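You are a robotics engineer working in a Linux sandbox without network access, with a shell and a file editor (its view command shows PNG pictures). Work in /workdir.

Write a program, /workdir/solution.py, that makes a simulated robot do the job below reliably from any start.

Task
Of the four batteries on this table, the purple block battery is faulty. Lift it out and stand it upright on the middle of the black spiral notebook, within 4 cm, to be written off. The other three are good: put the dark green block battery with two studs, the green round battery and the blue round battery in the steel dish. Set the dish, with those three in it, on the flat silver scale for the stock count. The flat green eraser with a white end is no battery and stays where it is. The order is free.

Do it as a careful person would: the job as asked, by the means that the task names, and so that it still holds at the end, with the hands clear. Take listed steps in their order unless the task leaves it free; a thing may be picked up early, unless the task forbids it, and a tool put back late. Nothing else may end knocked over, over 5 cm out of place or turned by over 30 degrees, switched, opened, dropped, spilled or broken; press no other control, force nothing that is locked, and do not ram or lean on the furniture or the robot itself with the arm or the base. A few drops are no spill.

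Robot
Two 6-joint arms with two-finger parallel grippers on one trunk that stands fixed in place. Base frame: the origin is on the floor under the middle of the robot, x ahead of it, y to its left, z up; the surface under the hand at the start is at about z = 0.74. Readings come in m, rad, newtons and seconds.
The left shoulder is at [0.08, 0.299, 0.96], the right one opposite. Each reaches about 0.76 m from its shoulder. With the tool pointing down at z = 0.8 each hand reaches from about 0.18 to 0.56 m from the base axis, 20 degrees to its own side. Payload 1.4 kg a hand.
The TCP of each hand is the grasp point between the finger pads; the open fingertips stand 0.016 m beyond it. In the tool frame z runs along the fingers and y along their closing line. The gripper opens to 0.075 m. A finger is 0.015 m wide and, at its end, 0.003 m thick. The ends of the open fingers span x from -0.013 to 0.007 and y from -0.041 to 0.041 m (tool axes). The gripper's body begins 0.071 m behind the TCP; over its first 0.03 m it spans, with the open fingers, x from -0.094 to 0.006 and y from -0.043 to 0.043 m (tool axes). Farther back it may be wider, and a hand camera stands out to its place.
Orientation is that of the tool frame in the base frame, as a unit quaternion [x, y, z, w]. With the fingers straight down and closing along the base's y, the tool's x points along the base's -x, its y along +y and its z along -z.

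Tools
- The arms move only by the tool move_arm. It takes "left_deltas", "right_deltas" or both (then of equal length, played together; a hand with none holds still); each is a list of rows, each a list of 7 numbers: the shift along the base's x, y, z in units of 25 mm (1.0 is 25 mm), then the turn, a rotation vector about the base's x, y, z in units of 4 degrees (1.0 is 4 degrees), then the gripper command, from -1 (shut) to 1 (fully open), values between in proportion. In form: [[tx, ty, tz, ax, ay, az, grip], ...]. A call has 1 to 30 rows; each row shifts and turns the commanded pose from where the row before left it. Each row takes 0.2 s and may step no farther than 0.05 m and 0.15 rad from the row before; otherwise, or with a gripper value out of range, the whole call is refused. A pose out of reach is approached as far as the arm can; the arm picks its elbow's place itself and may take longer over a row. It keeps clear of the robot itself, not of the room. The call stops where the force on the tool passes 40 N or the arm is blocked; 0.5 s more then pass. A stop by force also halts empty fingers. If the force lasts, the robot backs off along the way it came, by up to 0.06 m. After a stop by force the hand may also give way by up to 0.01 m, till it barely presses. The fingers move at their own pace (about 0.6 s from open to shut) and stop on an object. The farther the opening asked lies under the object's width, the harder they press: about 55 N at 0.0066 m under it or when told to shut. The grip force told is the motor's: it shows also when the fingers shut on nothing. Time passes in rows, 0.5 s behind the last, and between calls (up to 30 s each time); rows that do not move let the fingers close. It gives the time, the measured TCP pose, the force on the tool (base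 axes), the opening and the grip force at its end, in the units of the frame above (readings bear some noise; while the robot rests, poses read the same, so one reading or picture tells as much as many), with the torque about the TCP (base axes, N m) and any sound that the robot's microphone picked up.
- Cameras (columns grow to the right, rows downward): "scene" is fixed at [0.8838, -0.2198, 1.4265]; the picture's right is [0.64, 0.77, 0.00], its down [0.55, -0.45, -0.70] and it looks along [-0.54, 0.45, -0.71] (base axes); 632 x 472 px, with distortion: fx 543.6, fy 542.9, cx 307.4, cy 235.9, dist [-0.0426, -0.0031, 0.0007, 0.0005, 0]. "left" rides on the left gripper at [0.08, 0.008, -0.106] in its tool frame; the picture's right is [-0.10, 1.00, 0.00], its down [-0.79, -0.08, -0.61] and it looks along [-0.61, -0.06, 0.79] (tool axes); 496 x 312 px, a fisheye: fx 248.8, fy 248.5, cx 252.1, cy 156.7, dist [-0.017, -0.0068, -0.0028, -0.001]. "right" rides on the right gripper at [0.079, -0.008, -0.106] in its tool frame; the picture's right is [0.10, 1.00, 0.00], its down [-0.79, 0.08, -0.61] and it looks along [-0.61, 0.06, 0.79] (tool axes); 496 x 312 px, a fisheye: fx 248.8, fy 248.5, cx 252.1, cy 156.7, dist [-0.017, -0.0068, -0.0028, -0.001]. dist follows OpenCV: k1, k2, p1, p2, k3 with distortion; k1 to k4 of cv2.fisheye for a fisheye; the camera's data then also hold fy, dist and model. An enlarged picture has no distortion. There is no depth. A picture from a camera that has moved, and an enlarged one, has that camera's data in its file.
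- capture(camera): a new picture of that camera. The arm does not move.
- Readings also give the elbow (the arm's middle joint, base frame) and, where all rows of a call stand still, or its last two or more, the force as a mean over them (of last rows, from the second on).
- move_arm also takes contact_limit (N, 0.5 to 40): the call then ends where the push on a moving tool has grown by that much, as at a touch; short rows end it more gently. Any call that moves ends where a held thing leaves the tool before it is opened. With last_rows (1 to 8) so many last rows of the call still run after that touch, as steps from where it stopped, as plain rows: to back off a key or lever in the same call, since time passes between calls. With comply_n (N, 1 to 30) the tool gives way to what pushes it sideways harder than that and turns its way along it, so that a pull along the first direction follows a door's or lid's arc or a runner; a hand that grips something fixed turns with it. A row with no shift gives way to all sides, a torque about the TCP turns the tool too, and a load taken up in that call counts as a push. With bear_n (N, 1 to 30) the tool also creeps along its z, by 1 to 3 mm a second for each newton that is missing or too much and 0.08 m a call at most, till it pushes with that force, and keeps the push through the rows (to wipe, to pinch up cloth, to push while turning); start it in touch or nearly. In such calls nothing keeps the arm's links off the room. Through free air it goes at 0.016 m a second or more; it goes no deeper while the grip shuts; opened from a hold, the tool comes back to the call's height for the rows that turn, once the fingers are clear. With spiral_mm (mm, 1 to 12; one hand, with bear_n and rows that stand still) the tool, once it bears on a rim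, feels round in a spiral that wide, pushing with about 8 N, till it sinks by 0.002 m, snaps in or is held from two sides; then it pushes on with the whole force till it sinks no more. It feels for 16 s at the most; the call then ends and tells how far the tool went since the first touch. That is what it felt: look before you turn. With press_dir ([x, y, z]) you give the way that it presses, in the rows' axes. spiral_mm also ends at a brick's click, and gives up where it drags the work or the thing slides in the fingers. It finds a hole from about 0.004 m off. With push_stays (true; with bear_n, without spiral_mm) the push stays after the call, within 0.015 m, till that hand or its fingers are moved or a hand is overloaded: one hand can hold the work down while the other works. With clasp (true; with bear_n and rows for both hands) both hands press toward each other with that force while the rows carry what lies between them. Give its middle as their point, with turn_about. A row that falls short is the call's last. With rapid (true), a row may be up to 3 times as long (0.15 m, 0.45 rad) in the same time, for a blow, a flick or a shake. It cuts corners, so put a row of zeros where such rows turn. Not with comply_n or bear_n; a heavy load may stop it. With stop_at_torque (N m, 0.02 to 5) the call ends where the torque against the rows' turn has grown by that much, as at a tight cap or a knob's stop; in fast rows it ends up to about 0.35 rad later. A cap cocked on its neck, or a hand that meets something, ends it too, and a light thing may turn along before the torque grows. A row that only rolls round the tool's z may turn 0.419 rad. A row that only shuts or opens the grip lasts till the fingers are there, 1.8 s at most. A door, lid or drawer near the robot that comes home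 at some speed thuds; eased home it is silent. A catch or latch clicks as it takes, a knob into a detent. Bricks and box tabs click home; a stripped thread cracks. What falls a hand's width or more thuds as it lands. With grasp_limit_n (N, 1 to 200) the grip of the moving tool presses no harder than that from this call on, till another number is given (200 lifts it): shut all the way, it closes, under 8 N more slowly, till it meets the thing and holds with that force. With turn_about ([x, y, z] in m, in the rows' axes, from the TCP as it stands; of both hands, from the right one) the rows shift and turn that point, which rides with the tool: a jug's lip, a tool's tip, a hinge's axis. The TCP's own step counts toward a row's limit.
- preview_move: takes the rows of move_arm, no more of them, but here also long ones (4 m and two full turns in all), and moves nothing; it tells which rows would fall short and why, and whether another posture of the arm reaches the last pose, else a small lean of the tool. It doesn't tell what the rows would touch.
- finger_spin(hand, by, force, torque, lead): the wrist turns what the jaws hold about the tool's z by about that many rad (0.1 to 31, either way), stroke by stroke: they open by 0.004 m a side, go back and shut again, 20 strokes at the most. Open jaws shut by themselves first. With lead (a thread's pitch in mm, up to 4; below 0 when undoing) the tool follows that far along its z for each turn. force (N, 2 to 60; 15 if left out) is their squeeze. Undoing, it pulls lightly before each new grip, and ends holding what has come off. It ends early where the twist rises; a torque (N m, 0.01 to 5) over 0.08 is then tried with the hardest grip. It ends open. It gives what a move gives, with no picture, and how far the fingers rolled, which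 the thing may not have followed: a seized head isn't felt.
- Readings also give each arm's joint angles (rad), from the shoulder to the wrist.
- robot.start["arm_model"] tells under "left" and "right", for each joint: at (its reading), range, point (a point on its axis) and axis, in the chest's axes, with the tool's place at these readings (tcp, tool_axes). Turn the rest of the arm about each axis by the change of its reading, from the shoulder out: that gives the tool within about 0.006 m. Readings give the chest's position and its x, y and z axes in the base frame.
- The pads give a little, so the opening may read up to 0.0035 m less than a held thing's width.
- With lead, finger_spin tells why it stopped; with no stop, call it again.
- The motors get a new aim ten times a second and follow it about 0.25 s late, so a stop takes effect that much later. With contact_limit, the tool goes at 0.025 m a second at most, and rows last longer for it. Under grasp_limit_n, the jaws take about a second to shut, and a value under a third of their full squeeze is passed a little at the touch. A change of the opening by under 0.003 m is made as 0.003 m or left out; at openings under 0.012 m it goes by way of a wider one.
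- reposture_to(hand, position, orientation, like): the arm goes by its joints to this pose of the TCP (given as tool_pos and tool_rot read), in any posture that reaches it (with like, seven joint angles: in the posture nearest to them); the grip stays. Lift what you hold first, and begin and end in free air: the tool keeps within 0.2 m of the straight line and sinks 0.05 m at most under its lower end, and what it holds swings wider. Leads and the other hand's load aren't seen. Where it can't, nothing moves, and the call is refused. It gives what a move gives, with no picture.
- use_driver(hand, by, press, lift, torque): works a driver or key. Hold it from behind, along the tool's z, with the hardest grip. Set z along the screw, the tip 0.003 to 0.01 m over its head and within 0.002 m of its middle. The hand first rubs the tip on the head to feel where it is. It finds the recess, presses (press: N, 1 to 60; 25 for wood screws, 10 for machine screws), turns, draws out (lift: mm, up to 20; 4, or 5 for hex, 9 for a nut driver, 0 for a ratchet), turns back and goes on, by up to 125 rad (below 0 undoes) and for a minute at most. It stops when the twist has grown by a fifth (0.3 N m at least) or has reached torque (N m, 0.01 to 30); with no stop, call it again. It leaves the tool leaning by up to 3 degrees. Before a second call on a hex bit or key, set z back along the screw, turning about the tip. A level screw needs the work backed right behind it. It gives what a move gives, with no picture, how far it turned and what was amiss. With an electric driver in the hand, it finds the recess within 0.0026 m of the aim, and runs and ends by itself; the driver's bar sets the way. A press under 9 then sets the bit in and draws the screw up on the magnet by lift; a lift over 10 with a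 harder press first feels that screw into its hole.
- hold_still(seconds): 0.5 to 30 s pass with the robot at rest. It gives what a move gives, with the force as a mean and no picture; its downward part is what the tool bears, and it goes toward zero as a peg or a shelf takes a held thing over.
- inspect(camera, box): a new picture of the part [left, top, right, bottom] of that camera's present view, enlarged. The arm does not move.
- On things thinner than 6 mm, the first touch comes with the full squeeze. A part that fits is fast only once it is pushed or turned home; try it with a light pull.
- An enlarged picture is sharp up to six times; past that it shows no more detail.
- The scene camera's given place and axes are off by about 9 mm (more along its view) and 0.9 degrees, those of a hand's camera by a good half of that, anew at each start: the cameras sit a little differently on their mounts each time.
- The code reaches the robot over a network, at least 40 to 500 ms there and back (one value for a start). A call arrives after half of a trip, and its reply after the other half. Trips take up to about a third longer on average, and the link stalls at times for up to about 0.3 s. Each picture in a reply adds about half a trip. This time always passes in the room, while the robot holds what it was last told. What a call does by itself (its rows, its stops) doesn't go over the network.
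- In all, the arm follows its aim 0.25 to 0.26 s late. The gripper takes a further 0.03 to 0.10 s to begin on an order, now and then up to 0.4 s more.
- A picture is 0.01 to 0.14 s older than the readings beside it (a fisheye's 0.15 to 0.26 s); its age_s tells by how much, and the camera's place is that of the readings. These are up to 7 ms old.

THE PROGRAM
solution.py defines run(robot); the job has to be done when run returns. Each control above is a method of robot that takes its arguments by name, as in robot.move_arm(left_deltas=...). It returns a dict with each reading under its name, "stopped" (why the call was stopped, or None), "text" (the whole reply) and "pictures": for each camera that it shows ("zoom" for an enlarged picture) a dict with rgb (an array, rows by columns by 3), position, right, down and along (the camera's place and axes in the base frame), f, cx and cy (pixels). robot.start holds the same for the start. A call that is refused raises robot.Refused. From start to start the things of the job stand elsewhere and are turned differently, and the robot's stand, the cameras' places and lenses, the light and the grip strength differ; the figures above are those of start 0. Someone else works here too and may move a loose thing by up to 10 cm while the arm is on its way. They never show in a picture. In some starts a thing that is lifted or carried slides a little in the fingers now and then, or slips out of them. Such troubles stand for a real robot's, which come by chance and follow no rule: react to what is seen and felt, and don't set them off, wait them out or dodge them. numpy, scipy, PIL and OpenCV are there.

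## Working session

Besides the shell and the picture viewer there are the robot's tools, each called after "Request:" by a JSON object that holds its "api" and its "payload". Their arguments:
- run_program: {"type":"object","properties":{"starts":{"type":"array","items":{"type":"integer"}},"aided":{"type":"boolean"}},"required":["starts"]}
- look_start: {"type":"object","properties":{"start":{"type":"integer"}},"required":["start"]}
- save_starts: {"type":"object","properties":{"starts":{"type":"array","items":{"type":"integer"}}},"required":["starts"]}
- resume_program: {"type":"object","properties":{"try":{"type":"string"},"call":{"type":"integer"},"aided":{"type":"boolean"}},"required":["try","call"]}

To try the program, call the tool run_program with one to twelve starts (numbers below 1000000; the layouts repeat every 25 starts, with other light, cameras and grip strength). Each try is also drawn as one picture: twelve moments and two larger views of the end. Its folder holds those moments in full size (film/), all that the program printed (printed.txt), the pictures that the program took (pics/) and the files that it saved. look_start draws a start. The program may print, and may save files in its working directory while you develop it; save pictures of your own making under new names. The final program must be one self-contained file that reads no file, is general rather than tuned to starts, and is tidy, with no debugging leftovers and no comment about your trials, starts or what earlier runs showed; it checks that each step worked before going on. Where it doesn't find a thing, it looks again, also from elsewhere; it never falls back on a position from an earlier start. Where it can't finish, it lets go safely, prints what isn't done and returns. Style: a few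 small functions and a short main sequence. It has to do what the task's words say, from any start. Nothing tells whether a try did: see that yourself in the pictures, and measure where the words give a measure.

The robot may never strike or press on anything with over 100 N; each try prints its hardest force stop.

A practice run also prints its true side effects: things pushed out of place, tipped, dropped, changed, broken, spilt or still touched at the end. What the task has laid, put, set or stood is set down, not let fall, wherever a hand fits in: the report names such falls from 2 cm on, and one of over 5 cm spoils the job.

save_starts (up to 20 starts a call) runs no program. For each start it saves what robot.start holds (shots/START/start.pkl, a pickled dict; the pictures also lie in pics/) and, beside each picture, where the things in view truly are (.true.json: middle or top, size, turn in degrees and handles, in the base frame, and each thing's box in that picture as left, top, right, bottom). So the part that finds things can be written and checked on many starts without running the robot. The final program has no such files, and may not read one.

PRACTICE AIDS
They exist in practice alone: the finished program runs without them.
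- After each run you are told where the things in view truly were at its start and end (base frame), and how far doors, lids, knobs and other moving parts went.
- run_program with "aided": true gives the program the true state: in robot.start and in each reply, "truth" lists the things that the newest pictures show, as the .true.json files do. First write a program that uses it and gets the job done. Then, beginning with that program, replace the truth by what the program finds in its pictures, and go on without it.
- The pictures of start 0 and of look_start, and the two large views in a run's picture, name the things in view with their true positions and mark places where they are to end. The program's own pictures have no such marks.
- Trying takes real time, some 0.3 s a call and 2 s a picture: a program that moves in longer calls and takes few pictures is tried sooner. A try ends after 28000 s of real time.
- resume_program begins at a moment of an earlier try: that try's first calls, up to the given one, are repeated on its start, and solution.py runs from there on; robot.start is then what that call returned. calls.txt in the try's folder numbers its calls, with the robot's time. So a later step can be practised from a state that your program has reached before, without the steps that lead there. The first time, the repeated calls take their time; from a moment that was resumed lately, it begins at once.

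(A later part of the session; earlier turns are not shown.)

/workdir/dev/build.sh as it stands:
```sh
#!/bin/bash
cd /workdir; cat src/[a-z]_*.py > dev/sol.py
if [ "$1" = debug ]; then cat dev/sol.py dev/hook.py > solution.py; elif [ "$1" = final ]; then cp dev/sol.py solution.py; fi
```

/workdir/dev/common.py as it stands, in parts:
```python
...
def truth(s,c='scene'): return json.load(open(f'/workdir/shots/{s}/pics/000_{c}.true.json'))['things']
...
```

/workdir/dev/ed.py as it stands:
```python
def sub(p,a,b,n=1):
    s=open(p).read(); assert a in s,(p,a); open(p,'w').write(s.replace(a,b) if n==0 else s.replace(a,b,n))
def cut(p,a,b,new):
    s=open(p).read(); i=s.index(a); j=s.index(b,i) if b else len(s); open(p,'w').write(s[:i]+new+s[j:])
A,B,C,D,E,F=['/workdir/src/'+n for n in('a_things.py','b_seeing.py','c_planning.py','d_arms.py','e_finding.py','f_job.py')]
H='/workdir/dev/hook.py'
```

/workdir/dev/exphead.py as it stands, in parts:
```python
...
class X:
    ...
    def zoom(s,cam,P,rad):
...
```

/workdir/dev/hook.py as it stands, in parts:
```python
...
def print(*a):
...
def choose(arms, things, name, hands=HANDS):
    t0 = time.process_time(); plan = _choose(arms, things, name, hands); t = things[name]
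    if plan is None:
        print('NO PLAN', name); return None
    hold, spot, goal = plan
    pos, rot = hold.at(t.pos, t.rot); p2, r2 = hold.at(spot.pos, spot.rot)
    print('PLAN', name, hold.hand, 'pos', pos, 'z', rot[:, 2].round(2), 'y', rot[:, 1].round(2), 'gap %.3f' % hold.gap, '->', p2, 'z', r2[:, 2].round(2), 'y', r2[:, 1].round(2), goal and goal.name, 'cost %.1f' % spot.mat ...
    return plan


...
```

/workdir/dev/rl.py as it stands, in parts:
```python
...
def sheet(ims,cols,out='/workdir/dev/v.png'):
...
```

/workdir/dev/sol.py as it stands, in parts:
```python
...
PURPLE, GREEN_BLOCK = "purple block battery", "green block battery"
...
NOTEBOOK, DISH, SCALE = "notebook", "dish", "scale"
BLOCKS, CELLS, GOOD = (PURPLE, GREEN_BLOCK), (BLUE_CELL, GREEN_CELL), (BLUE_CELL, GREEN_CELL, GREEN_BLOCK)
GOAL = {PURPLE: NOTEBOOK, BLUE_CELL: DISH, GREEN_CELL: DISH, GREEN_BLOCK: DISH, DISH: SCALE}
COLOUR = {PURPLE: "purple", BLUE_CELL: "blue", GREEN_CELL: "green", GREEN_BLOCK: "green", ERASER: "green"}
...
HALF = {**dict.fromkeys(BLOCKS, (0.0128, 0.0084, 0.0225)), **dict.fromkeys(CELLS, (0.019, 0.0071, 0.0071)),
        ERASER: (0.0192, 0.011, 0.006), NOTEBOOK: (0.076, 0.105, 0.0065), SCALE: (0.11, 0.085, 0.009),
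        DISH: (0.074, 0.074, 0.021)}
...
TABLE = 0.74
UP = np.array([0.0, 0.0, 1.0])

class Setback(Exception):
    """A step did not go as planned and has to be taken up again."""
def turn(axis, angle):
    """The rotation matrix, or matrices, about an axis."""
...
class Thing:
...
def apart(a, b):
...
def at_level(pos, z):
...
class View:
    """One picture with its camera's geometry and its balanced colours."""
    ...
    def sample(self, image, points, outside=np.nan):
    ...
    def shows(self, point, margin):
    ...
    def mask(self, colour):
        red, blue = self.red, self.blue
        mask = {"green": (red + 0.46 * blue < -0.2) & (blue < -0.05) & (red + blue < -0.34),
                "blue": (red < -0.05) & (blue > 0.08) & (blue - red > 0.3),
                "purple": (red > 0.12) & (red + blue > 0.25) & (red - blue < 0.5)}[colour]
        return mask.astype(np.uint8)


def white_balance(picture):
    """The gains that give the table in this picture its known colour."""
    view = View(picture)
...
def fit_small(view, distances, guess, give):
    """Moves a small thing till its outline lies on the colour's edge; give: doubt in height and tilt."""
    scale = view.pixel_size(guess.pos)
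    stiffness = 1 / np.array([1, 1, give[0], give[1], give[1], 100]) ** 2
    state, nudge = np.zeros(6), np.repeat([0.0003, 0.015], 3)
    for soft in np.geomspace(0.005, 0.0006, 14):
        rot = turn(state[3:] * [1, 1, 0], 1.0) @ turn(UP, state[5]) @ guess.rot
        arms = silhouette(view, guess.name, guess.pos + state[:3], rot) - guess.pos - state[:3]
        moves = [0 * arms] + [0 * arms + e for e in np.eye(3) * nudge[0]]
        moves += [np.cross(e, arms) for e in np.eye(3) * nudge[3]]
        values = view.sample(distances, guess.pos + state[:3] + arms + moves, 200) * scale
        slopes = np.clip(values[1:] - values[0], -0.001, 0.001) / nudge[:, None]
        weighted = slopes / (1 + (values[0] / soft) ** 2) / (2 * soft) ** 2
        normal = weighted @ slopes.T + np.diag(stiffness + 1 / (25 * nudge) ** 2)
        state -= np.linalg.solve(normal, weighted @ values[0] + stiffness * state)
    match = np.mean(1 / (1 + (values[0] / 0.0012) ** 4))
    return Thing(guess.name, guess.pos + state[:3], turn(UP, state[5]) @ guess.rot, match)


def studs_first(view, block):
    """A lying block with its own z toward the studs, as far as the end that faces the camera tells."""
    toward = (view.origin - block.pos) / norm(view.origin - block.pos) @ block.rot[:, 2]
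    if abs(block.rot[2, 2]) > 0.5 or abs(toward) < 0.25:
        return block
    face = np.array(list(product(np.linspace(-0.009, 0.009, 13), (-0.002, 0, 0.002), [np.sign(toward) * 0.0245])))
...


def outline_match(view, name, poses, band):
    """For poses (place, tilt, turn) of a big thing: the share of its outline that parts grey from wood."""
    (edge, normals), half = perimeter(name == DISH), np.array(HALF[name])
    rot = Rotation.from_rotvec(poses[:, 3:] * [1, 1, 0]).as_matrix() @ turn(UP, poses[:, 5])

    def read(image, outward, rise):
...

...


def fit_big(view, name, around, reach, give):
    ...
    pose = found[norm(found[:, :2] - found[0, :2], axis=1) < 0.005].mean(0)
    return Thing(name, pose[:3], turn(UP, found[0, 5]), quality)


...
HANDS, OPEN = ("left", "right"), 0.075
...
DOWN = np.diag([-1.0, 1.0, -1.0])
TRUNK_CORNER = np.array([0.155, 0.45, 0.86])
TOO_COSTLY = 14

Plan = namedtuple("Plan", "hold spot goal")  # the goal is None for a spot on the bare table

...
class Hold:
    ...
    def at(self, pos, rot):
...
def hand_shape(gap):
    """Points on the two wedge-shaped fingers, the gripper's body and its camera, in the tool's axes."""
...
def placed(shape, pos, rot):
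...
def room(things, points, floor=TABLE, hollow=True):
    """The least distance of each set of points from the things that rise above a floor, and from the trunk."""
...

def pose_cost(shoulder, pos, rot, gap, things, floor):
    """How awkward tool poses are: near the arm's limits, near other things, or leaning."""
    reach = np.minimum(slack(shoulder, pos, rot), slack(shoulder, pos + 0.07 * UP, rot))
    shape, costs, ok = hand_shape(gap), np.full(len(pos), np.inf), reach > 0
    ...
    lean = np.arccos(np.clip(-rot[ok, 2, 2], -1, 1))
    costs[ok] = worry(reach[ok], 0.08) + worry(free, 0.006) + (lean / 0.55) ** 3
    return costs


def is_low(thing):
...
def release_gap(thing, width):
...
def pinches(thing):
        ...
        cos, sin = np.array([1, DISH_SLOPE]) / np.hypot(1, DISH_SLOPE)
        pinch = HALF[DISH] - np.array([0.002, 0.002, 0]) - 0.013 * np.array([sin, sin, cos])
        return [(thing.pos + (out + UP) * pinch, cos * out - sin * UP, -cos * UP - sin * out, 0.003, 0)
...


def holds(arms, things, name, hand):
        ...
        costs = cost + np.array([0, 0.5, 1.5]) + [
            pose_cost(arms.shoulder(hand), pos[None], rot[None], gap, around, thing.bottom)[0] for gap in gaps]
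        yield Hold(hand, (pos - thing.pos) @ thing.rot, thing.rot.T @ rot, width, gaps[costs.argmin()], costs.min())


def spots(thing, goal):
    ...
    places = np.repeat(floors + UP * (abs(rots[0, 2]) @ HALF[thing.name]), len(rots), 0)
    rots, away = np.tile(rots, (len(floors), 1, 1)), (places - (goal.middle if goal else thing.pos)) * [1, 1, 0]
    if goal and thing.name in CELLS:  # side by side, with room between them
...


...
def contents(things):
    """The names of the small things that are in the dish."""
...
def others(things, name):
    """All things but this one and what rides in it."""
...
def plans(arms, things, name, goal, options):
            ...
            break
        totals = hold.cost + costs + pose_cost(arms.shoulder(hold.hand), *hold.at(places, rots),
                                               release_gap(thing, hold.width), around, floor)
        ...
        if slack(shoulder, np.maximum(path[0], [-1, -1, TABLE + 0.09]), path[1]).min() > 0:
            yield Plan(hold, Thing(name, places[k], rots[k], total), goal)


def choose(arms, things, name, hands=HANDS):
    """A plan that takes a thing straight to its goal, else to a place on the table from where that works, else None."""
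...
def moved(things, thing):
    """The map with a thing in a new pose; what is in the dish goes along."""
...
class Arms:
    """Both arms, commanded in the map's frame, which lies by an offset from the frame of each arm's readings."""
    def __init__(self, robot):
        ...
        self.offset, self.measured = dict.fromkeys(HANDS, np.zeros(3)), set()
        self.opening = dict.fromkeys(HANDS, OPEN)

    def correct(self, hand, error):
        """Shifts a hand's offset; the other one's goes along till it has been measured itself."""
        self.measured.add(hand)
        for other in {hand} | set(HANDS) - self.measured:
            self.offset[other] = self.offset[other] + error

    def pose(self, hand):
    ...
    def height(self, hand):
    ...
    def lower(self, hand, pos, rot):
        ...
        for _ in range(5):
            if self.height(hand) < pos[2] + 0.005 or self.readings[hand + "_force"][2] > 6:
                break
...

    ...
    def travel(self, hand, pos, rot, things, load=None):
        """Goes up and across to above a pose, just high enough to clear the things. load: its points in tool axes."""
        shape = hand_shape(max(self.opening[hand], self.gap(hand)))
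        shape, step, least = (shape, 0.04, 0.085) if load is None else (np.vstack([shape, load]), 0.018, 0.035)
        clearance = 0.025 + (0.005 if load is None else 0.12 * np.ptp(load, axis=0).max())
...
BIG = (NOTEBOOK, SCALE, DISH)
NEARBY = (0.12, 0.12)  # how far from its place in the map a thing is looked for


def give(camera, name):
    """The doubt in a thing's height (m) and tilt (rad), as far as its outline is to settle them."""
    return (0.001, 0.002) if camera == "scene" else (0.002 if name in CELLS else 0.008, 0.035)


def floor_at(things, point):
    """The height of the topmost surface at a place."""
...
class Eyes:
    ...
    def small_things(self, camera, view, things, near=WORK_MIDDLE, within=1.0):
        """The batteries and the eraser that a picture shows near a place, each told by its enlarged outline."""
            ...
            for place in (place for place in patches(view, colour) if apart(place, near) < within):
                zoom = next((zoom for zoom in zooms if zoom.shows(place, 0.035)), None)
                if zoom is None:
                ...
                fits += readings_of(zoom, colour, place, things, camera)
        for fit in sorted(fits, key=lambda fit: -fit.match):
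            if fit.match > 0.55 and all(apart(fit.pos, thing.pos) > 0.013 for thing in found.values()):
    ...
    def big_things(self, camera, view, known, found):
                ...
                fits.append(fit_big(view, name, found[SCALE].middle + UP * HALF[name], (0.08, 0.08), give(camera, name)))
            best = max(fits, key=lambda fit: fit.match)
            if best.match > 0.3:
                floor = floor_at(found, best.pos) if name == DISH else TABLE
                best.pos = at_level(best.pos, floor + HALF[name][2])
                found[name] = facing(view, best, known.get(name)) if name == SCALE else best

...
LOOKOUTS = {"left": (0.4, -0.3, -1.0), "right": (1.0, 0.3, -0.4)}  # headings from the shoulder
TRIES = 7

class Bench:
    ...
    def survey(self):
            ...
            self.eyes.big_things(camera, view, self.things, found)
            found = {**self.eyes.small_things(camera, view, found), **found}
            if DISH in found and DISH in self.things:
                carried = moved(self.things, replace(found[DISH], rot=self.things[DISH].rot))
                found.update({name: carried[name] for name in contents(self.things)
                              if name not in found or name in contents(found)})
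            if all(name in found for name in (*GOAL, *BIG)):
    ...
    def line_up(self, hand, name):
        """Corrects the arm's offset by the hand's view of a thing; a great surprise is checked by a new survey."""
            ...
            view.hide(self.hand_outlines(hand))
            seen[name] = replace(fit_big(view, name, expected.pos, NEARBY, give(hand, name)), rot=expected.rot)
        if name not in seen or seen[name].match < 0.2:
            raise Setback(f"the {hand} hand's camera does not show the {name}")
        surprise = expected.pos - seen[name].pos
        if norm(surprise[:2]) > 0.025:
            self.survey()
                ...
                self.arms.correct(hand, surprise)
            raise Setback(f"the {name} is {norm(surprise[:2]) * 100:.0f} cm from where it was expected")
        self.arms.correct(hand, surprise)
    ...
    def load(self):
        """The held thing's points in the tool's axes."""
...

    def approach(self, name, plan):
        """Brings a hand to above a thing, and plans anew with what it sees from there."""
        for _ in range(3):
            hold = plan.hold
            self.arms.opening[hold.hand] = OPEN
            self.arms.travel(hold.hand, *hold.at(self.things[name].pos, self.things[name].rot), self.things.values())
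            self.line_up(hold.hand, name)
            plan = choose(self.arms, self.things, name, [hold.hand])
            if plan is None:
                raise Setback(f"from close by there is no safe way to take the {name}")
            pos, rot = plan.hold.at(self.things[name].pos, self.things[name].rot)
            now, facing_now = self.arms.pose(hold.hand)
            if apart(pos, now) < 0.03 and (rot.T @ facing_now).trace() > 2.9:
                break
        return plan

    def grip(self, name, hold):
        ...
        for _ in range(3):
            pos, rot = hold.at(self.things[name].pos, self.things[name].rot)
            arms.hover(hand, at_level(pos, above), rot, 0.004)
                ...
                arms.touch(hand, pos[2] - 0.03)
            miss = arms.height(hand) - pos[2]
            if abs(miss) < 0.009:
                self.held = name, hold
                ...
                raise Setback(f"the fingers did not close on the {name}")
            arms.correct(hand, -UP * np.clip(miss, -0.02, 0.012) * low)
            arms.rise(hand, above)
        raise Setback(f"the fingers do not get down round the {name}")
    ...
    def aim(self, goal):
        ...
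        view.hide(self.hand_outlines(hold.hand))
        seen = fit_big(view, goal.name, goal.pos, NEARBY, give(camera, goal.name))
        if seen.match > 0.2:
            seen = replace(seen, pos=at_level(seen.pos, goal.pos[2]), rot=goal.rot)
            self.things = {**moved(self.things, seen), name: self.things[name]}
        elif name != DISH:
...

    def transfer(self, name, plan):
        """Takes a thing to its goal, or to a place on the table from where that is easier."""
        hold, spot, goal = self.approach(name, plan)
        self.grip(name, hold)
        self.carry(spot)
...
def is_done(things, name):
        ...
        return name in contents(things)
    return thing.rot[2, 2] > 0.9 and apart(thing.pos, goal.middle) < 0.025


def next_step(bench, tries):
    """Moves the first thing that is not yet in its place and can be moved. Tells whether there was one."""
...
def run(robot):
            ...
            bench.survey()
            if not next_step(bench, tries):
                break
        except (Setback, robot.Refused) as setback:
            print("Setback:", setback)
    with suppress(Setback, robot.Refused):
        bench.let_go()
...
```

```bash
cd /workdir/runs; grep -B14 -m1 "GRIPPED green round" 008_start19/printed.txt | grep -v TRUE | cut -c1-170; grep -B9 -m1 "GRIPPED green round" 008_start4/printed.txt | grep -v TRUE | cut -c1-170;  grep -B9 -m1 "GRIPPED blue round" 008_start16/printed.txt | grep -v TRUE | cut -c1-170; grep -B14 -m1 "GRIPPED dish" 008_start3/printed.txt | grep -v TRUE | cut -c1-170; grep -B14 -A3 "SET DOWN" 008_start0/printed.txt | tail -22 | grep -v TRUE | cut -c1-170
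```

```text
      green round battery [0.2497 0.0513 0.7483] yaw 119 m 0.95
LINE UP green round battery [0.2528 0.0591 0.7471] yaw 119 m 0.95 offset [0.0013 0.008  0.0047] mount [ 0.0009  0.0021 -0.0059]
PLAN green round battery right pos [0.2544 0.0563 0.7595] z [-0.2   0.35 -0.91] y [-0.87 -0.49  0.  ] gap 0.046 -> [ 0.5541 -0.0401  0.7735] z [ 0.39  0.1  -0.91] y [-0.2
  #89 r n=1 d=[-0.6 -4.2  0. ] g=0.23 -> t=139.3 [0.253, 0.0505, 0.8409] F[-1.5, -0.4, -1.5] gap 0.0459  
  #90 r n=12 d=[  0.1  -2.3 -59.4] g=0.23 12-> t=142.4 [0.2545, 0.0513, 0.7864] F[0.5, 1.1, 2.3] gap 0.0459  
  #91 capture {'camera': 'right'}
  #92 inspect {'camera': 'right', 'box': [192, 28, 317, 153]}
CLOSE green round battery [0.2528 0.0591 0.7471] yaw 120 m 0.94 offset [-0.0022  0.0063  0.0032]
  #93 r n=1 d=[ 2.1 -1.4  0. ] g=0.23 -> t=143.6 [0.2558, 0.0502, 0.7857] F[-2.2, -1.2, 1.4] gap 0.0459  
  #94 r n=5 d=[  0.8  -0.3 -23.4] g=0.23 12-> t=145.3 [0.2589, 0.0514, 0.7633] F[0.6, 0.8, 2.1] gap 0.0459  
  #95 r n=12 d=[0. 0. 0.] g=0.23 B-> t=148.3 [0.2584, 0.0515, 0.7583] F[-1.3, -1.5, 7.1] gap 0.0459  
  #96 r n=12 d=[0. 0. 0.] g=0.23 B-> t=151.4 [0.2584, 0.0514, 0.7583] F[0.6, -0.8, 7.4] gap 0.0459  
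  #97 r n=2 d=[0. 0. 0.] g=-1.00 -> t=152.8 [0.2474, 0.0441, 0.7573] F[-2.5, -2.7, 9.9] gap 0.0129  
GRIPPED green round battery err [-0.0092 -0.0058  0.001 ]
  #208 inspect {'camera': 'right', 'box': [186, 40, 313, 167]}
CLOSE green round battery [ 0.4095 -0.066   0.747 ] yaw 12 m 0.98 offset [ 0.0039 -0.0165  0.0008]
  #209 r n=2 d=[20.2  4.8  0. ] g=0.23 -> t=229.4 [0.4062, -0.0459, 0.7941] F[-2.7, -0.4, 1.7] gap 0.0460  
  #210 r n=1 d=[-3.7 -4.3  0. ] g=0.23 -> t=230.2 [0.402, -0.0509, 0.7926] F[-3.0, -1.9, 0.9] gap 0.0460  
  #211 r n=6 d=[  0.5   0.7 -28.1] g=0.23 12-> t=232.1 [0.404, -0.049, 0.7687] F[-0.1, -0.3, 1.2] gap 0.0460  
  #212 r n=12 d=[0. 0. 0.] g=0.23 B-> t=235.1 [0.4047, -0.0485, 0.7579] F[-1.8, -0.3, 7.3] gap 0.0460  
  #213 r n=12 d=[0. 0. 0.] g=0.23 B-> t=238.1 [0.4047, -0.0485, 0.7578] F[-2.0, 0.6, 7.7] gap 0.0460  
  #214 r n=2 d=[0. 0. 0.] g=-1.00 -> t=239.6 [0.4058, -0.0416, 0.757] F[-3.1, -1.1, 6.0] gap 0.0130  
GRIPPED green round battery err [ 0.0033  0.0086 -0.0015]
  #117 inspect {'camera': 'right', 'box': [196, 53, 316, 173]}
CLOSE blue round battery [ 0.2602 -0.2468  0.7467] yaw 107 m 0.89 offset [ 0.0024 -0.0206 -0.0015]
  #118 r n=1 d=[-5.7 -1.4  0. ] g=-0.27 -> t=162.4 [0.2552, -0.2293, 0.7875] F[3.3, 0.0, -1.4] gap 0.0271  
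  #119 r n=1 d=[3.  1.5 0. ] g=-0.27 -> t=163.2 [0.258, -0.2277, 0.7876] F[3.1, -0.4, -1.4] gap 0.0271  
  #120 r n=5 d=[  0.2  -0.1 -21.4] g=-0.27 12-> t=164.9 [0.2589, -0.228, 0.7684] F[-0.6, 0.0, 1.7] gap 0.0271  
  #121 r n=12 d=[0. 0. 0.] g=-0.27 B-> t=167.9 [0.2613, -0.2268, 0.7595] F[-2.0, -0.3, 8.0] gap 0.0271  
  #122 r n=12 d=[0. 0. 0.] g=-0.27 B-> t=170.9 [0.2614, -0.2268, 0.7595] F[-2.2, -0.4, 8.6] gap 0.0271  
  #123 r n=2 d=[0. 0. 0.] g=-1.00 -> t=172.1 [0.266, -0.2258, 0.7594] F[-0.5, 1.2, 5.3] gap 0.0132  
GRIPPED blue round battery err [ 0.0078  0.002  -0.0008]
  #196 inspect {'camera': 'right', 'box': [88, 1, 244, 157]}
  #197 inspect {'camera': 'right', 'box': [124, 0, 288, 163]}
  seen by right
      blue round battery [ 0.4638 -0.1183  0.7614] yaw -22 m 1.00
      green round battery [ 0.4779 -0.0699  0.7624] yaw 20 m 0.99
      green block battery [ 0.4937 -0.0913  0.7725] yaw 17 m 0.80
LINE UP dish [ 0.4884 -0.092   0.761 ] yaw 0 m 0.57 offset [-0.017   0.0146 -0.0025] mount [-0.0047 -0.0001 -0.0001]
  #198 r n=1 d=[-5.  -2.5  0. ] g=-0.07 -> t=333.0 [0.4605, -0.0513, 0.814] F[4.5, 2.3, -0.9] gap 0.0350  
  #199 r n=1 d=[1.9 1.  0. ] g=-0.07 -> t=334.2 [0.4605, -0.0511, 0.8115] F[-2.1, -2.2, 0.5] gap 0.0350  
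  #200 r n=1 d=[1.9 0.8 0. ] g=-0.07 -> t=335.2 [0.4627, -0.0497, 0.8103] F[6.1, 5.3, -0.7] gap 0.0350  
  #201 r n=7 d=[ -0.3  -0.6 -30.8] g=-0.07 12-> t=337.4 [0.4656, -0.0472, 0.7917] F[0.2, -0.1, 1.7] gap 0.0350  
  #202 r n=3 d=[ -3.2  -3.1 -12.2] g=-0.07 12-> t=338.8 [0.4609, -0.0517, 0.7771] F[-4.2, -2.9, 1.2] gap 0.0350  
  #203 r n=2 d=[0. 0. 0.] g=-1.00 -> t=340.2 [0.4608, -0.0591, 0.7813] F[-3.2, -3.1, 3.9] gap 0.0024  
GRIPPED dish err [-0.0016 -0.0088  0.0018]
  #263 l n=2 d=[0. 0. 0.] g=-0.39 -> t=372.2 [0.4942, 0.0486, 0.7941] F[-0.5, -0.3, 1.0] gap 0.0228  
  #264 l n=2 d=[ 0. -0. 25.] g=-0.39 -> t=373.2 [0.4979, 0.0449, 0.8023] F[6.1, -2.5, -2.7] gap 0.0229  
  #265 l n=3 d=[-3.7  3.7 30. ] g=-0.39 -> t=374.4 [0.4961, 0.0455, 0.8368] F[-3.3, 0.7, -3.3] gap 0.0228  
--
  #293 r n=1 d=[0.6 5.6 9.8] g=-1.00 -> t=411.8 [0.5153, -0.0161, 0.8536] F[6.0, 3.3, -4.9] gap 0.0025  
  #294 r n=7 d=[-22.   35.8  -2.1] g=-1.00 -> t=413.8 [0.4922, 0.021, 0.8624] F[2.0, -0.2, -4.0] gap 0.0025  
  #295 r n=2 d=[ 1.1 -1.3  0. ] g=-1.00 -> t=414.7 [0.4947, 0.0216, 0.8678] F[-6.2, -5.1, -4.8] gap 0.0025  
  #296 capture {'camera': 'scene'}
AIM scale [0.5708 0.0336 0.749 ] yaw -0 m 0.25 was [0.5271 0.0338 0.749 ] -> dish [0.5817 0.0264 0.779 ] yaw -15 m 5.15
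  #297 r n=5 d=[ 35.2  -9.2 -14. ] g=-1.00 -> t=416.6 [0.5287, 0.0127, 0.8493] F[-14.7, -9.4, -6.4] gap 0.0025  
  #298 r n=1 d=[ 1.2 -0.3  4.5] g=-1.00 -> t=417.4 [0.5303, 0.013, 0.8505] F[5.5, 4.0, -3.4] gap 0.0025  
  #299 r n=7 d=[ -0.4  -0.6 -32.1] g=-1.00 12-> t=418.6 [0.5181, 0.0062, 0.8313] F[-5.6, -3.9, -3.4] gap 0.0025 stopped in row 3 (right hand): limit 
  #300 r n=5 d=[ 11.8   6.2 -12.9] g=-1.00 12-> t=419.7 [0.5176, 0.0058, 0.8274] F[-5.4, -3.8, -2.1] gap 0.0025 stopped in row 3 (right hand): limit 
  #301 r n=5 d=[12.3  6.6 -9. ] g=-1.00 12-> t=420.9 [0.5177, 0.0054, 0.8269] F[-0.7, -0.5, 0.8] gap 0.0025 stopped in row 3 (right hand): limit 
  #302 r n=5 d=[12.2  7.  -8.5] g=-1.00 12-> t=422.0 [0.5176, 0.005, 0.8263] F[6.5, 4.9, 1.9] gap 0.0025 stopped in row 3 (right hand): limit 
  #303 r n=4 d=[12.3  7.4 -7.9] g=-1.00 12-> t=423.5 [0.5152, 0.0032, 0.8253] F[-5.2, -2.5, 0.0] gap 0.0025 stopped in row 4 (right hand): limit 
  #304 r n=12 d=[0. 0. 0.] g=-1.00 B-> t=426.5 [0.5155, 0.0038, 0.8248] F[2.2, 1.7, 2.2] gap 0.0025  
SET DOWN miss 0.0184 xy [-0.0144 -0.0086  0.0184]
  #305 r n=2 d=[0. 0. 0.] g=-0.44 -> t=427.6 [0.5131, 0.0018, 0.8192] F[-0.1, -0.3, 1.4] gap 0.0216  
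  #306 r n=2 d=[-0.  0. 25.] g=-0.44 -> t=428.6 [0.5151, 0.0029, 0.8364] F[-5.3, -3.4, -1.6] gap 0.0215  
  #307 r n=2 d=[-2.  -1.1 25.1] g=-0.44 -> t=429.6 [0.5151, 0.0028, 0.8661] F[4.7, 1.6, 0.2] gap 0.0215  
```

```bash
cd /workdir/dev; cat > /tmp/a.py <<'E'
import sys; sys.path.insert(0,'/workdir/dev')
from common import *
from rl import sheet
import sol as S
ims=[]
for s,c in ((20,'scene'),(20,'left'),(9,'left'),(37,'right'),(32,'right'),(11,'right')):
        p=load(s)['pictures'][c]; v=S.View(p,S.white_balance(p)); im=p['rgb'].copy()
        m=((v.red>0.12)&(v.red+.5*v.blue>.14)&(v.red-v.blue<.6))
        im[m]=(0,255,0); ims.append(im)
sheet(ims,3)
E
python3 /tmp/a.py
```

```text
(no output)
```

View /workdir/dev/v.png

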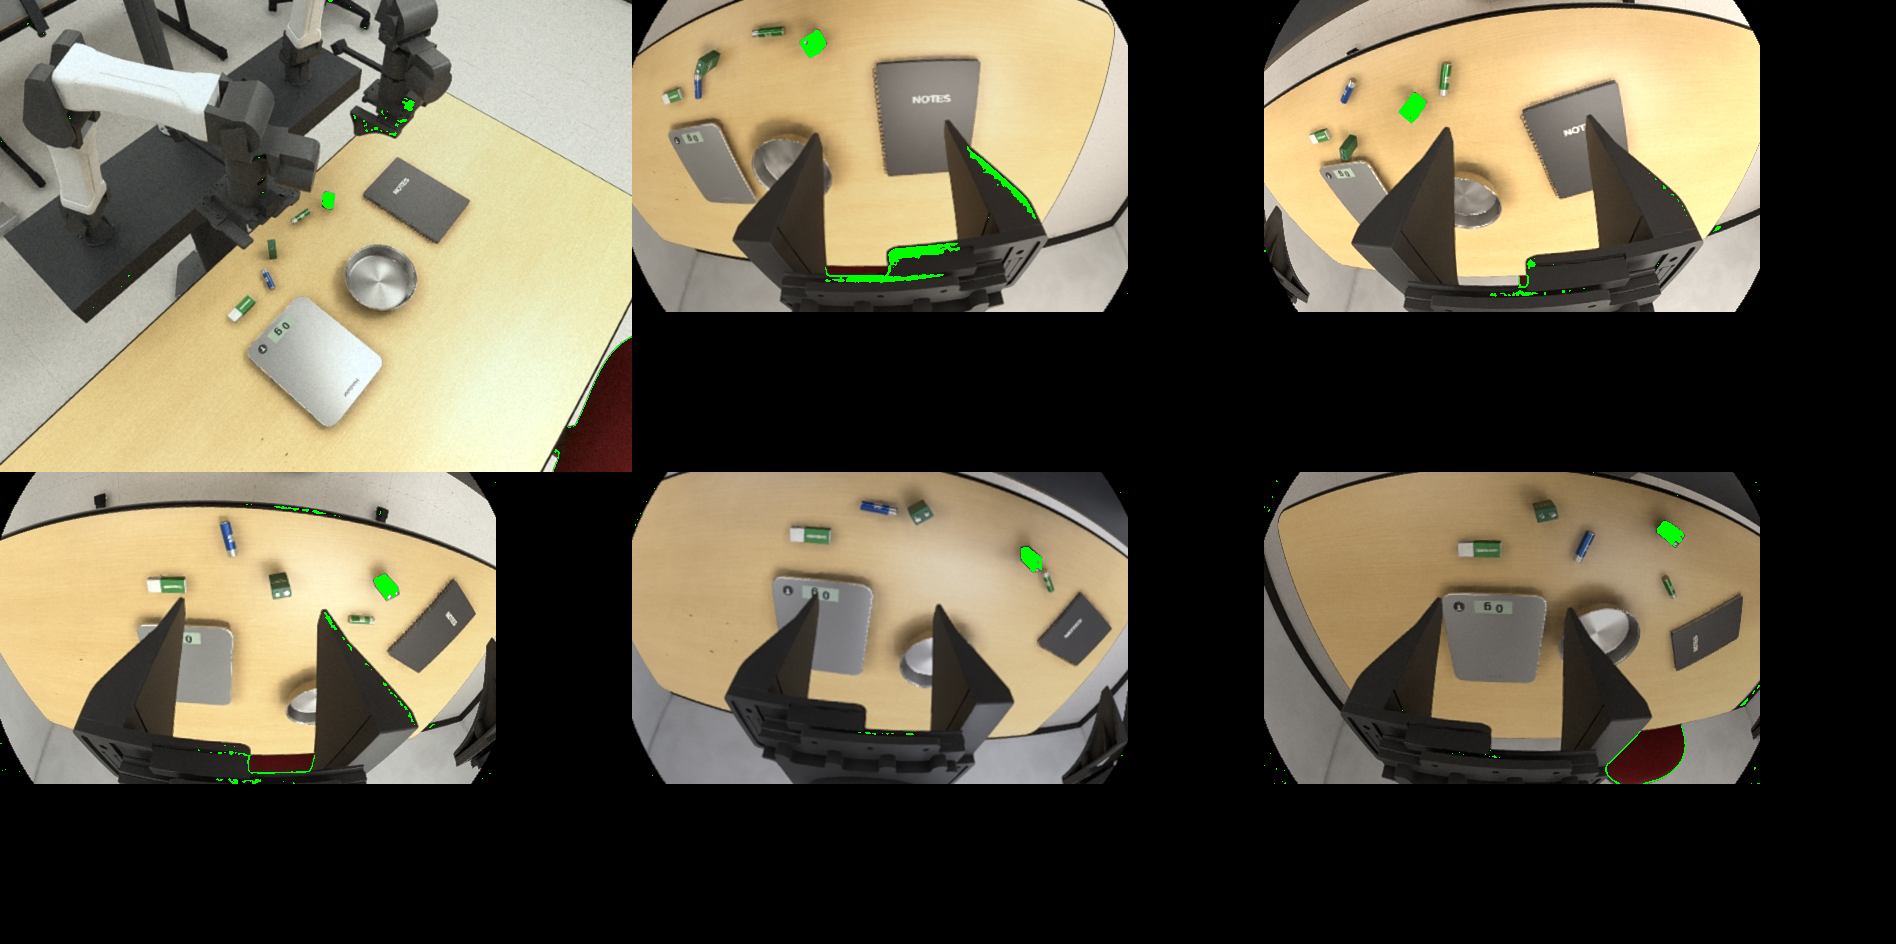

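```bash
cd /workdir/dev; cat > /tmp/e.py <<'E'
import sys; sys.path.insert(0,'/workdir/dev')
from ed import *
# ---- seeing
sub(B,'''                "purple": (red > 0.12) & (red + blue > 0.25) & (red - blue < 0.5)}[colour]
''','''                "purple": (red > 0.12) & (red + blue > 0.25) & (red - blue < 0.5)}[colour]
        if colour == "purple":  # its flanks turn brownish where they mirror the table
            faint = (red > 0.12) & (red + 0.5 * blue > 0.14) & (red - blue < 0.6)
            _, labels = cv2.connectedComponents(faint.astype(np.uint8))
            mask = np.isin(labels, labels[faint & (red > 0.12) & (blue > 0.25)])
''')
sub(B,'''    return Thing(guess.name, guess.pos + state[:3], turn(UP, state[5]) @ guess.rot, match)''',
'''    return Thing(guess.name, guess.pos + state[:3] * LEVEL, turn(UP, state[5]) @ guess.rot, match)''')
sub(B,'''turn(state[3:] * [1, 1, 0], 1.0)''','''turn(state[3:] * LEVEL, 1.0)''')
sub(B,'''poses[:, 3:] * [1, 1, 0]''','''poses[:, 3:] * LEVEL''')
sub(B,'''    return Thing(name, pose[:3], turn(UP, found[0, 5]), quality)''','''    return Thing(name, at_level(pose, around[2]), turn(UP, found[0, 5]), quality)''')
sub(A,'''UP = np.array([0.0, 0.0, 1.0])''','''UP, LEVEL = np.array([0.0, 0.0, 1.0]), np.array([1.0, 1.0, 0.0])''')
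cut(B,'def studs_first','def outline_match','''def studs_first(view, block, before):
    """A lying block with its own z toward the studs: told by the end that faces the camera, else as it was before."""
    toward = (view.origin - block.pos) / norm(view.origin - block.pos) @ block.rot[:, 2]
    if abs(block.rot[2, 2]) > 0.5:
        return block
    if abs(toward) > 0.25:
        face = np.array(list(product(np.linspace(-0.009, 0.009, 13), (-0.002, 0, 0.002), [np.sign(toward) * 0.0245])))
        plain = view.sample(view.mask(COLOUR[block.name]).astype(float), block.pos + face @ block.rot.T, 1).mean()
        right_way = (plain < 0.75) == (toward > 0)
    else:
        right_way = before is None or before.rot[:, 2] @ block.rot[:, 2] > 0
    return block if right_way else replace(block, rot=block.rot * [-1, 1, -1])


''')
# ---- planning
sub(C,'TRUNK_CORNER = np.array([0.155, 0.45, 0.86])','TRUNK_CORNER = np.array([0.17, 0.46, 0.865])')
sub(C,'''def pose_cost(shoulder, pos, rot, gap, things, floor):
    """How awkward tool poses are: near the arm's limits, near other things, or leaning."""
''','''def pose_cost(arms, hand, pos, rot, gap, things, floor):
    """How awkward tool poses are: near the arm's limits, near other things, leaning, or tried before in vain."""
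    shoulder = arms.shoulder(hand)
''')
sub(C,'''(lean / 0.55) ** 3
''','''(lean / 0.55) ** 3
    for failed_pos, failed_rot in arms.failures[hand]:
        costs += 2.5 * (norm((pos - failed_pos) * LEVEL, axis=1) < 0.07) * ((rot * failed_rot).sum((1, 2)) > 2.97)
''')
sub(C,'pose_cost(arms.shoulder(hand), pos[None]','pose_cost(arms, hand, pos[None]')
sub(C,'''pose_cost(arms.shoulder(hold.hand), *hold.at(places, rots),''','''pose_cost(arms, hold.hand, *hold.at(places, rots),''')
sub(C,'thing.pos)) * [1, 1, 0]','thing.pos)) * LEVEL')
sub(C,'- 0.013 * np.array([sin, sin, cos])','- 0.016 * np.array([sin, sin, cos])')
# ---- arms
sub(D,'''        self.opening = dict.fromkeys(HANDS, OPEN)
''','''        self.opening = dict.fromkeys(HANDS, OPEN)
        self.failures = {hand: [] for hand in HANDS}

    def note_failure(self):
        for hand in HANDS:
            self.failures[hand].append(self.pose(hand))
''')
sub(D,'0.018, 0.035)','0.018, 0.055)')
sub(D,'pos[2] + 0.005 or','pos[2] + 0.004 or')
# ---- finding
sub(E,'''def give(camera, name):
    """The doubt in a thing's height (m) and tilt (rad), as far as its outline is to settle them."""
    return (0.001, 0.002) if camera == "scene" else (0.002 if name in CELLS else 0.008, 0.035)


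''','')
sub(E,'''NEARBY = (0.12, 0.12)  # how far from its place in the map a thing is looked for
''','''NEARBY = (0.12, 0.12)  # how far from its place in the map a thing is looked for
GIVE = {"scene": (0.001, 0.002), **dict.fromkeys(HANDS, (0.0025, 0.035))}  # a camera's doubt in height and tilt
''')
sub(E,'give(camera, name)','GIVE[camera]',0)
sub(E,'''            yield studs_first(view, fit_small(view, distances, Thing(name, pos, turn(UP, yaw) @ rest), GIVE[camera]))
''','''            fit = fit_small(view, distances, Thing(name, pos, turn(UP, yaw) @ rest), GIVE[camera])
            yield studs_first(view, fit, things.get(name))


def is_like(thing, other):
    """Whether a thing is about where, and rests as, it was expected."""
    return other is not None and apart(thing.pos, other.pos) < 0.05 and abs(thing.pos - other.pos)[2] < 0.003
''')
sub(E,'''if zoom.shows(place, 0.035)), None)''','''if zoom.shows(place, 0.035)), None)''')
sub(E,'''        for fit in sorted(fits, key=lambda fit: -fit.match):''','''        for fit in sorted(fits, key=lambda fit: -fit.match - 0.2 * (camera in HANDS and is_like(fit, things.get(fit.name)))):''')
sub(E,'''            best = max(fits, key=lambda fit: fit.match)
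            if best.match > 0.3:
                floor = floor_at(found, best.pos) if name == DISH else TABLE
                best.pos = at_level(best.pos, floor + HALF[name][2])
''','''            best = max(fits, key=lambda fit: fit.match - 10 * abs(floor_at(found, fit.pos) - fit.bottom))
            if best.match > 0.3:
''')
# ---- job
sub(F,'give(hand, name)','GIVE[hand]',0)
sub(F,'give(camera, goal.name)','GIVE[camera]')
sub(F,'TRIES = 7','TRIES = 10')
sub(F,'''            found = {**self.eyes.small_things(camera, view, found), **found}
''','''            small = {name: thing for name, thing in self.things.items() if name not in BIG}
            found = {**self.eyes.small_things(camera, view, {**small, **found}), **found}
''')
sub(F,'''if name not in found or name in contents(found)})''','''if name not in found or name in contents(found) and found[name].match < 0.85})''')
sub(F,'''        surprise = expected.pos - seen[name].pos
        if norm(surprise[:2]) > 0.025:''','''        surprise = (expected.pos - seen[name].pos) * LEVEL
        if norm(surprise) > 0.025:''')
sub(F,'norm(surprise[:2]) * 100','norm(surprise) * 100')
sub(F,'''            hold = plan.hold
            self.arms.opening[hold.hand] = OPEN
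            self.arms.travel(hold.hand, *hold.at(self.things[name].pos, self.things[name].rot), self.things.values())
            self.line_up(hold.hand, name)
            plan = choose(self.arms, self.things, name, [hold.hand])
            if plan is None:
                raise Setback(f"from close by there is no safe way to take the {name}")
            pos, rot = plan.hold.at(self.things[name].pos, self.things[name].rot)
            now, facing_now = self.arms.pose(hold.hand)
            if apart(pos, now) < 0.03 and (rot.T @ facing_now).trace() > 2.9:
                break
''','''            hand, (pos, rot) = plan.hold.hand, self.grip_pose(name, plan.hold)
            self.arms.opening[hand] = OPEN
            self.arms.travel(hand, pos - 0.05 * rot[:, 2] * LEVEL, rot, self.things.values())
            self.line_up(hand, name)
            plan = choose(self.arms, self.things, name, [hand])
            if plan is None:
                raise Setback(f"from close by there is no safe way to take the {name}")
            new_pos, new_rot = self.grip_pose(name, plan.hold)
            if apart(new_pos, pos) < 0.03 and (new_rot * rot).sum() > 2.9:
                break
''')
sub(F,'''    def approach(self''','''    def grip_pose(self, name, hold):
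        return hold.at(self.things[name].pos, self.things[name].rot)

    def approach(self''')
sub(F,'pos, rot = hold.at(self.things[name].pos, self.things[name].rot)','pos, rot = self.grip_pose(name, hold)',0)
sub(F,'''        for _ in range(3):
            pos, rot = self.grip_pose(name, hold)
            arms.hover''','''        for allowed in (0.007, 0.009, 0.011):
            pos, rot = self.grip_pose(name, hold)
            arms.hover''')
sub(F,'''            miss = arms.height(hand) - pos[2]
            if abs(miss) < 0.009:''','''            if arms.height(hand) < pos[2] + allowed:''')
sub(F,'''            arms.correct(hand, -UP * np.clip(miss, -0.02, 0.012) * low)
''','')
sub(F,'''            seen = replace(seen, pos=at_level(seen.pos, goal.pos[2]), rot=goal.rot)
            self.things = {**moved(self.things, seen), name''','''            self.things = {**moved(self.things, replace(seen, rot=goal.rot)), name''')
sub(F,'goal.middle) < 0.025','goal.middle) < 0.03')
cut(F,'def next_step','def run','''def next_plan(bench, tries):
    """A plan for a thing that is not yet in its place: awkward batteries wait for the others, and the dish for all."""
    for group in ((PURPLE, *GOOD), (DISH,)):
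        names = [name for name in group if {name, GOAL[name]} <= bench.things.keys()
                 and not is_done(bench.things, name) and tries[name] < TRIES]
        options = [plan for plan in (choose(bench.arms, bench.things, name) for name in names) if plan]
        if options:
            return min(options, key=lambda plan: max(plan.cost, 5))
    return None


''')
sub(F,'''            if not next_step(bench, tries):
                break
        except (Setback, robot.Refused) as setback:
            print("Setback:", setback)
''','''            plan = next_plan(bench, tries)
            if plan is None:
                break
            tries[plan.spot.name] += 1
            bench.transfer(plan)
        except (Setback, robot.Refused) as setback:
            print("Setback:", setback)
            bench.arms.note_failure()
''')
sub(F,'''    def transfer(self, name, plan):''','''    def transfer(self, plan):''')
sub(F,'''        hold, spot, goal = self.approach(name, plan)
''','''        name = plan.spot.name
        hold, spot, goal, _ = self.approach(name, plan)
''')
sub(C,'"hold spot goal")','"hold spot goal cost")')
sub(C,'Thing(name, places[k], rots[k], total), goal)','Thing(name, places[k], rots[k]), goal, total + 5 * (goal is None))')
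sub(H,'hold, spot, goal = plan','hold, spot, goal, cost = plan')
sub(H,"% spot.match","% cost")
E
python3 /tmp/e.py; bash build.sh debug; cat > t_plan.py <<'E'
from common import *
import sol as S, time, sys
np.set_printoptions(precision=3,suppress=True,linewidth=200)
NM={'notebook':S.NOTEBOOK,'bench scale':S.SCALE,'steel parts dish':S.DISH,'purple nine volt battery':S.PURPLE,'green nine volt battery':S.GREEN_BLOCK,'eraser':S.ERASER}
def true_things(T):
    out={}; cells=list(S.CELLS)
    for t in T:
        n=cells.pop() if t['name']=='aa battery' else NM.get(t['name'])
        if n:
            yaw=0 if n==S.SCALE else np.radians(t['yaw']); p=np.array(t['centre']); p[2]=S.TABLE+S.HALF[n][2]
            out[n]=S.Thing(n,p,S.turn(S.UP,yaw))
    return out
class R: pass
def simulate(b):
    tries=dict.fromkeys(S.GOAL,0); line=''
    while True:
        plan=S.next_plan(b,tries)
        if not plan: break
        hold,spot,goal,cost=plan; n=spot.name; tries[n]+=1; th=b.things
        t=th[n]; pos,rot=hold.at(t.pos,t.rot); p2,r2=hold.at(spot.pos,spot.rot); sh=b.arms.shoulder(hold.hand)
        rm=S.room([o for o in th.values() if o is not t],S.placed(S.hand_shape(hold.gap),pos,rot))
        rm2=S.room(S.others(th,n),S.placed(S.hand_shape(S.release_gap(t,hold.width)),p2,r2),spot.bottom)
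        line+=f' |{"".join(w[0] for w in n.split()[:2])} {hold.hand[0]}{"" if goal else " RELAY"} {np.degrees(np.arccos(min(1,-rot[2,2]))):.0f}° w{hold.width*1e3:.0f}+{(hold.gap-hold.width)*1e3:.0f} rm{rm*1e3:.0f}/{rm2*1e3:.0f} c{cost:.1f}'
        b.things=S.moved(th,spot)
    return line+''.join(' FAIL '+n for n in S.GOAL if not S.is_done(b.things,n))
def bench(s):
    r=R(); r.start=load(s); b=R(); b.arms=S.Arms(r); b.things=true_things(truth(s))
    b.arms.pose=lambda h:(np.array([0,1.,1]),np.eye(3)); return b
if __name__=='__main__':
  for s in range(int(sys.argv[1]),int(sys.argv[2])):
    t0=time.time(); print(f'{s:2d}'+simulate(bench(s)),'%.0fs'%(time.time()-t0),flush=True)
E
python3 t_plan.py 0 25
```

```text
 0 |pb l 12° w17+32 rm28/172 c0.2 |br l 24° w14+22 rm12/19 c2.7 |gr l 24° w14+32 rm25/18 c1.4 |gb l 15° w26+32 rm70/8 c4.6 |d l 14° w3+32 rm11/224 c1.0 2s
 1 |pb l 0° w17+32 rm48/202 c0.1 |br l 35° w14+32 rm16/13 c4.4 |gr l 35° w14+32 rm36/13 c4.1 |gb r 35° w17+32 rm24/7 c7.0 |d r 18° w3+32 rm12/282 c1.1 2s
 2 |pb l 12° w17+32 rm22/155 c0.2 |br r 12° w14+32 rm36/19 c0.8 |gr r 24° w14+32 rm46/18 c1.5 |gb r 24° w17+32 rm48/13 c3.7 |d r 14° w3+32 rm11/215 c1.0 2s
 3 |pb r 15° w17+32 rm10/102 c1.8 |br r 12° w14+32 rm27/19 c0.8 |gr r 12° w14+32 rm47/20 c0.7 |gb r 12° w26+32 rm45/8 c3.2 |d r 14° w3+32 rm12/239 c0.9 3s
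 4 |pb l 12° w17+32 rm35/133 c0.2 |gr r 24° w14+32 rm47/18 c1.7 |gb r 24° w17+32 rm11/14 c4.7 |br r 35° w50+25 rm27/9 c10.7 |d r 14° w3+32 rm15/244 c0.6 2s
 5 |pb l 0° w17+32 rm55/146 c0.1 |br l 0° w14+32 rm11/12 c1.8 |gr l 12° w14+32 rm13/18 c1.1 |gb l 12° w26+32 rm64/8 c2.8 |d l 14° w3+32 rm11/214 c1.0 2s
 6 |pb l 0° w17+32 rm28/167 c0.1 |gr l 24° w14+32 rm64/17 c2.7 |gb l 35° w17+32 rm21/16 c4.5 |br l 35° w50+25 rm6/8 c13.3 |d l 28° w3+32 rm29/161 c1.7 2s
 7 |pb l 15° w17+32 rm18/177 c0.5 |br l 12° w14+32 rm25/19 c0.7 |gr l 12° w14+32 rm38/19 c1.4 |gb l 15° w26+32 rm34/7 c4.4 |d l 14° w3+32 rm11/180 c1.2 2s
 8 |pb l 15° w17+32 rm37/139 c0.2 |br l 15° w14+32 rm14/3 c3.9 |gr l 24° w14+32 rm62/18 c1.5 |gb l 15° w17+32 rm29/4 c4.6 |d l 14° w3+32 rm12/164 c0.9 2s
 9 |pb l 12° w26+32 rm30/111 c1.3 |br r 12° w14+32 rm24/20 c1.0 |gr r 12° w14+32 rm17/12 c4.2 |gb r 24° w17+32 rm20/12 c4.1 |d r 14° w3+32 rm12/244 c0.9 2s
10 |pb l 0° w17+32 rm25/135 c0.1 |br r 0° w14+32 rm17/12 c1.3 |gr r 24° w14+32 rm39/19 c1.6 |gb r 24° w17+32 rm44/13 c3.5 |d r 14° w3+32 rm12/232 c0.8 2s
11 |pb l 0° w17+32 rm10/142 c1.8 |br r 0° w14+32 rm21/11 c1.1 |gr r 12° w14+32 rm42/18 c0.5 |gb r 0° w17+32 rm17/10 c3.8 |d r 18° w3+32 rm25/170 c0.5 2s
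12 |pb l 0° w17+32 rm39/147 c0.0 |gb l 45° w17+32 rm44/26 c7.3 |d r 37° w3+32 rm32/250 c7.1 |gr r 24° w14+32 rm83/4 c5.2 |br r 24° w14+32 rm15/6 c6.3 26s
13 |pb l 15° w17+32 rm30/123 c0.3 |br l 12° w14+32 rm22/19 c0.8 |gr l 0° w14+32 rm20/12 c1.2 |gb l 12° w26+32 rm38/8 c3.0 |d l 14° w3+32 rm12/169 c0.9 2s
14 |pb l 15° w17+32 rm46/146 c0.5 |br l 24° w14+32 rm24/18 c1.9 |gr l 24° w14+32 rm33/18 c2.0 |gb r 35° w17+32 rm53/13 c5.5 |d r 14° w3+32 rm11/234 c1.0 2s
15 |pb l 0° w17+32 rm22/139 c0.1 |br r 15° w14+32 rm10/3 c4.2 |gr l 24° w14+32 rm43/19 c1.5 |gb r 15° w17+32 rm38/4 c4.8 |d r 14° w3+32 rm11/187 c1.0 2s
16 |pb l 0° w26+32 rm20/83 c0.7 |br r 12° w14+13 rm9/19 c3.5 |gr l 15° w14+32 rm14/5 c3.4 |gb r 15° w17+32 rm18/12 c3.4 |d r 14° w3+32 rm12/99 c0.8 2s
17 |pb l 12° w17+32 rm27/139 c0.2 |br r 15° w14+32 rm13/4 c4.3 |gr r 24° w14+32 rm30/14 c4.0 |gb r 35° w26+32 rm22/13 c5.8 |d r 14° w3+32 rm11/187 c1.0 2s
18 |pb l 0° w17+32 rm26/206 c0.1 |br l 24° w14+32 rm13/18 c2.1 |gr r 24° w14+32 rm46/18 c1.6 |gb l 35° w17+32 rm26/14 c5.1 |d r 14° w3+32 rm18/177 c0.5 2s
19 |pb l 0° w17+32 rm16/132 c0.3 |gr r 24° w14+32 rm13/18 c3.0 |gb l 24° w26+32 rm21/16 c4.7 |br r RELAY 15° w14+32 rm18/43 c5.7 |br l 35° w14+32 rm35/9 c8.1 |d r 18° w3+32 rm14/127 c0.9 2s
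20 |pb l 0° w17+32 rm21/91 c0.2 |br l 24° w14+32 rm14/19 c2.0 |gr l 24° w14+32 rm64/17 c1.6 |gb l 24° w17+32 rm21/4 c4.8 |d r 14° w3+32 rm12/234 c0.9 2s
21 |pb l 0° w17+32 rm35/151 c0.1 |br r 12° w14+32 rm27/20 c0.9 |gr r 24° w14+32 rm25/17 c1.6 |gb r 24° w26+32 rm63/10 c3.4 |d r 14° w3+32 rm12/185 c0.9 2s
22 |pb l 35° w26+32 rm16/169 c3.8 |br r 12° w14+32 rm11/20 c1.5 |gr r 12° w14+32 rm51/19 c1.0 |gb r 12° w26+32 rm54/7 c3.3 |d r 14° w3+32 rm12/244 c0.9 2s
23 |pb l 0° w17+32 rm29/119 c0.1 |br r 24° w14+32 rm16/18 c2.1 |gr r 24° w14+32 rm27/18 c1.4 |gb r 24° w17+32 rm70/4 c5.0 |d r 14° w3+32 rm11/240 c1.0 2s
24 |pb l 0° w17+32 rm59/182 c0.1 |gb r 35° w17+32 rm30/38 c2.9 |gr r 24° w50+25 rm42/10 c8.4 |br r 35° w50+25 rm22/14 c11.4 |d r 14° w3+32 rm12/236 c0.8 2s
```

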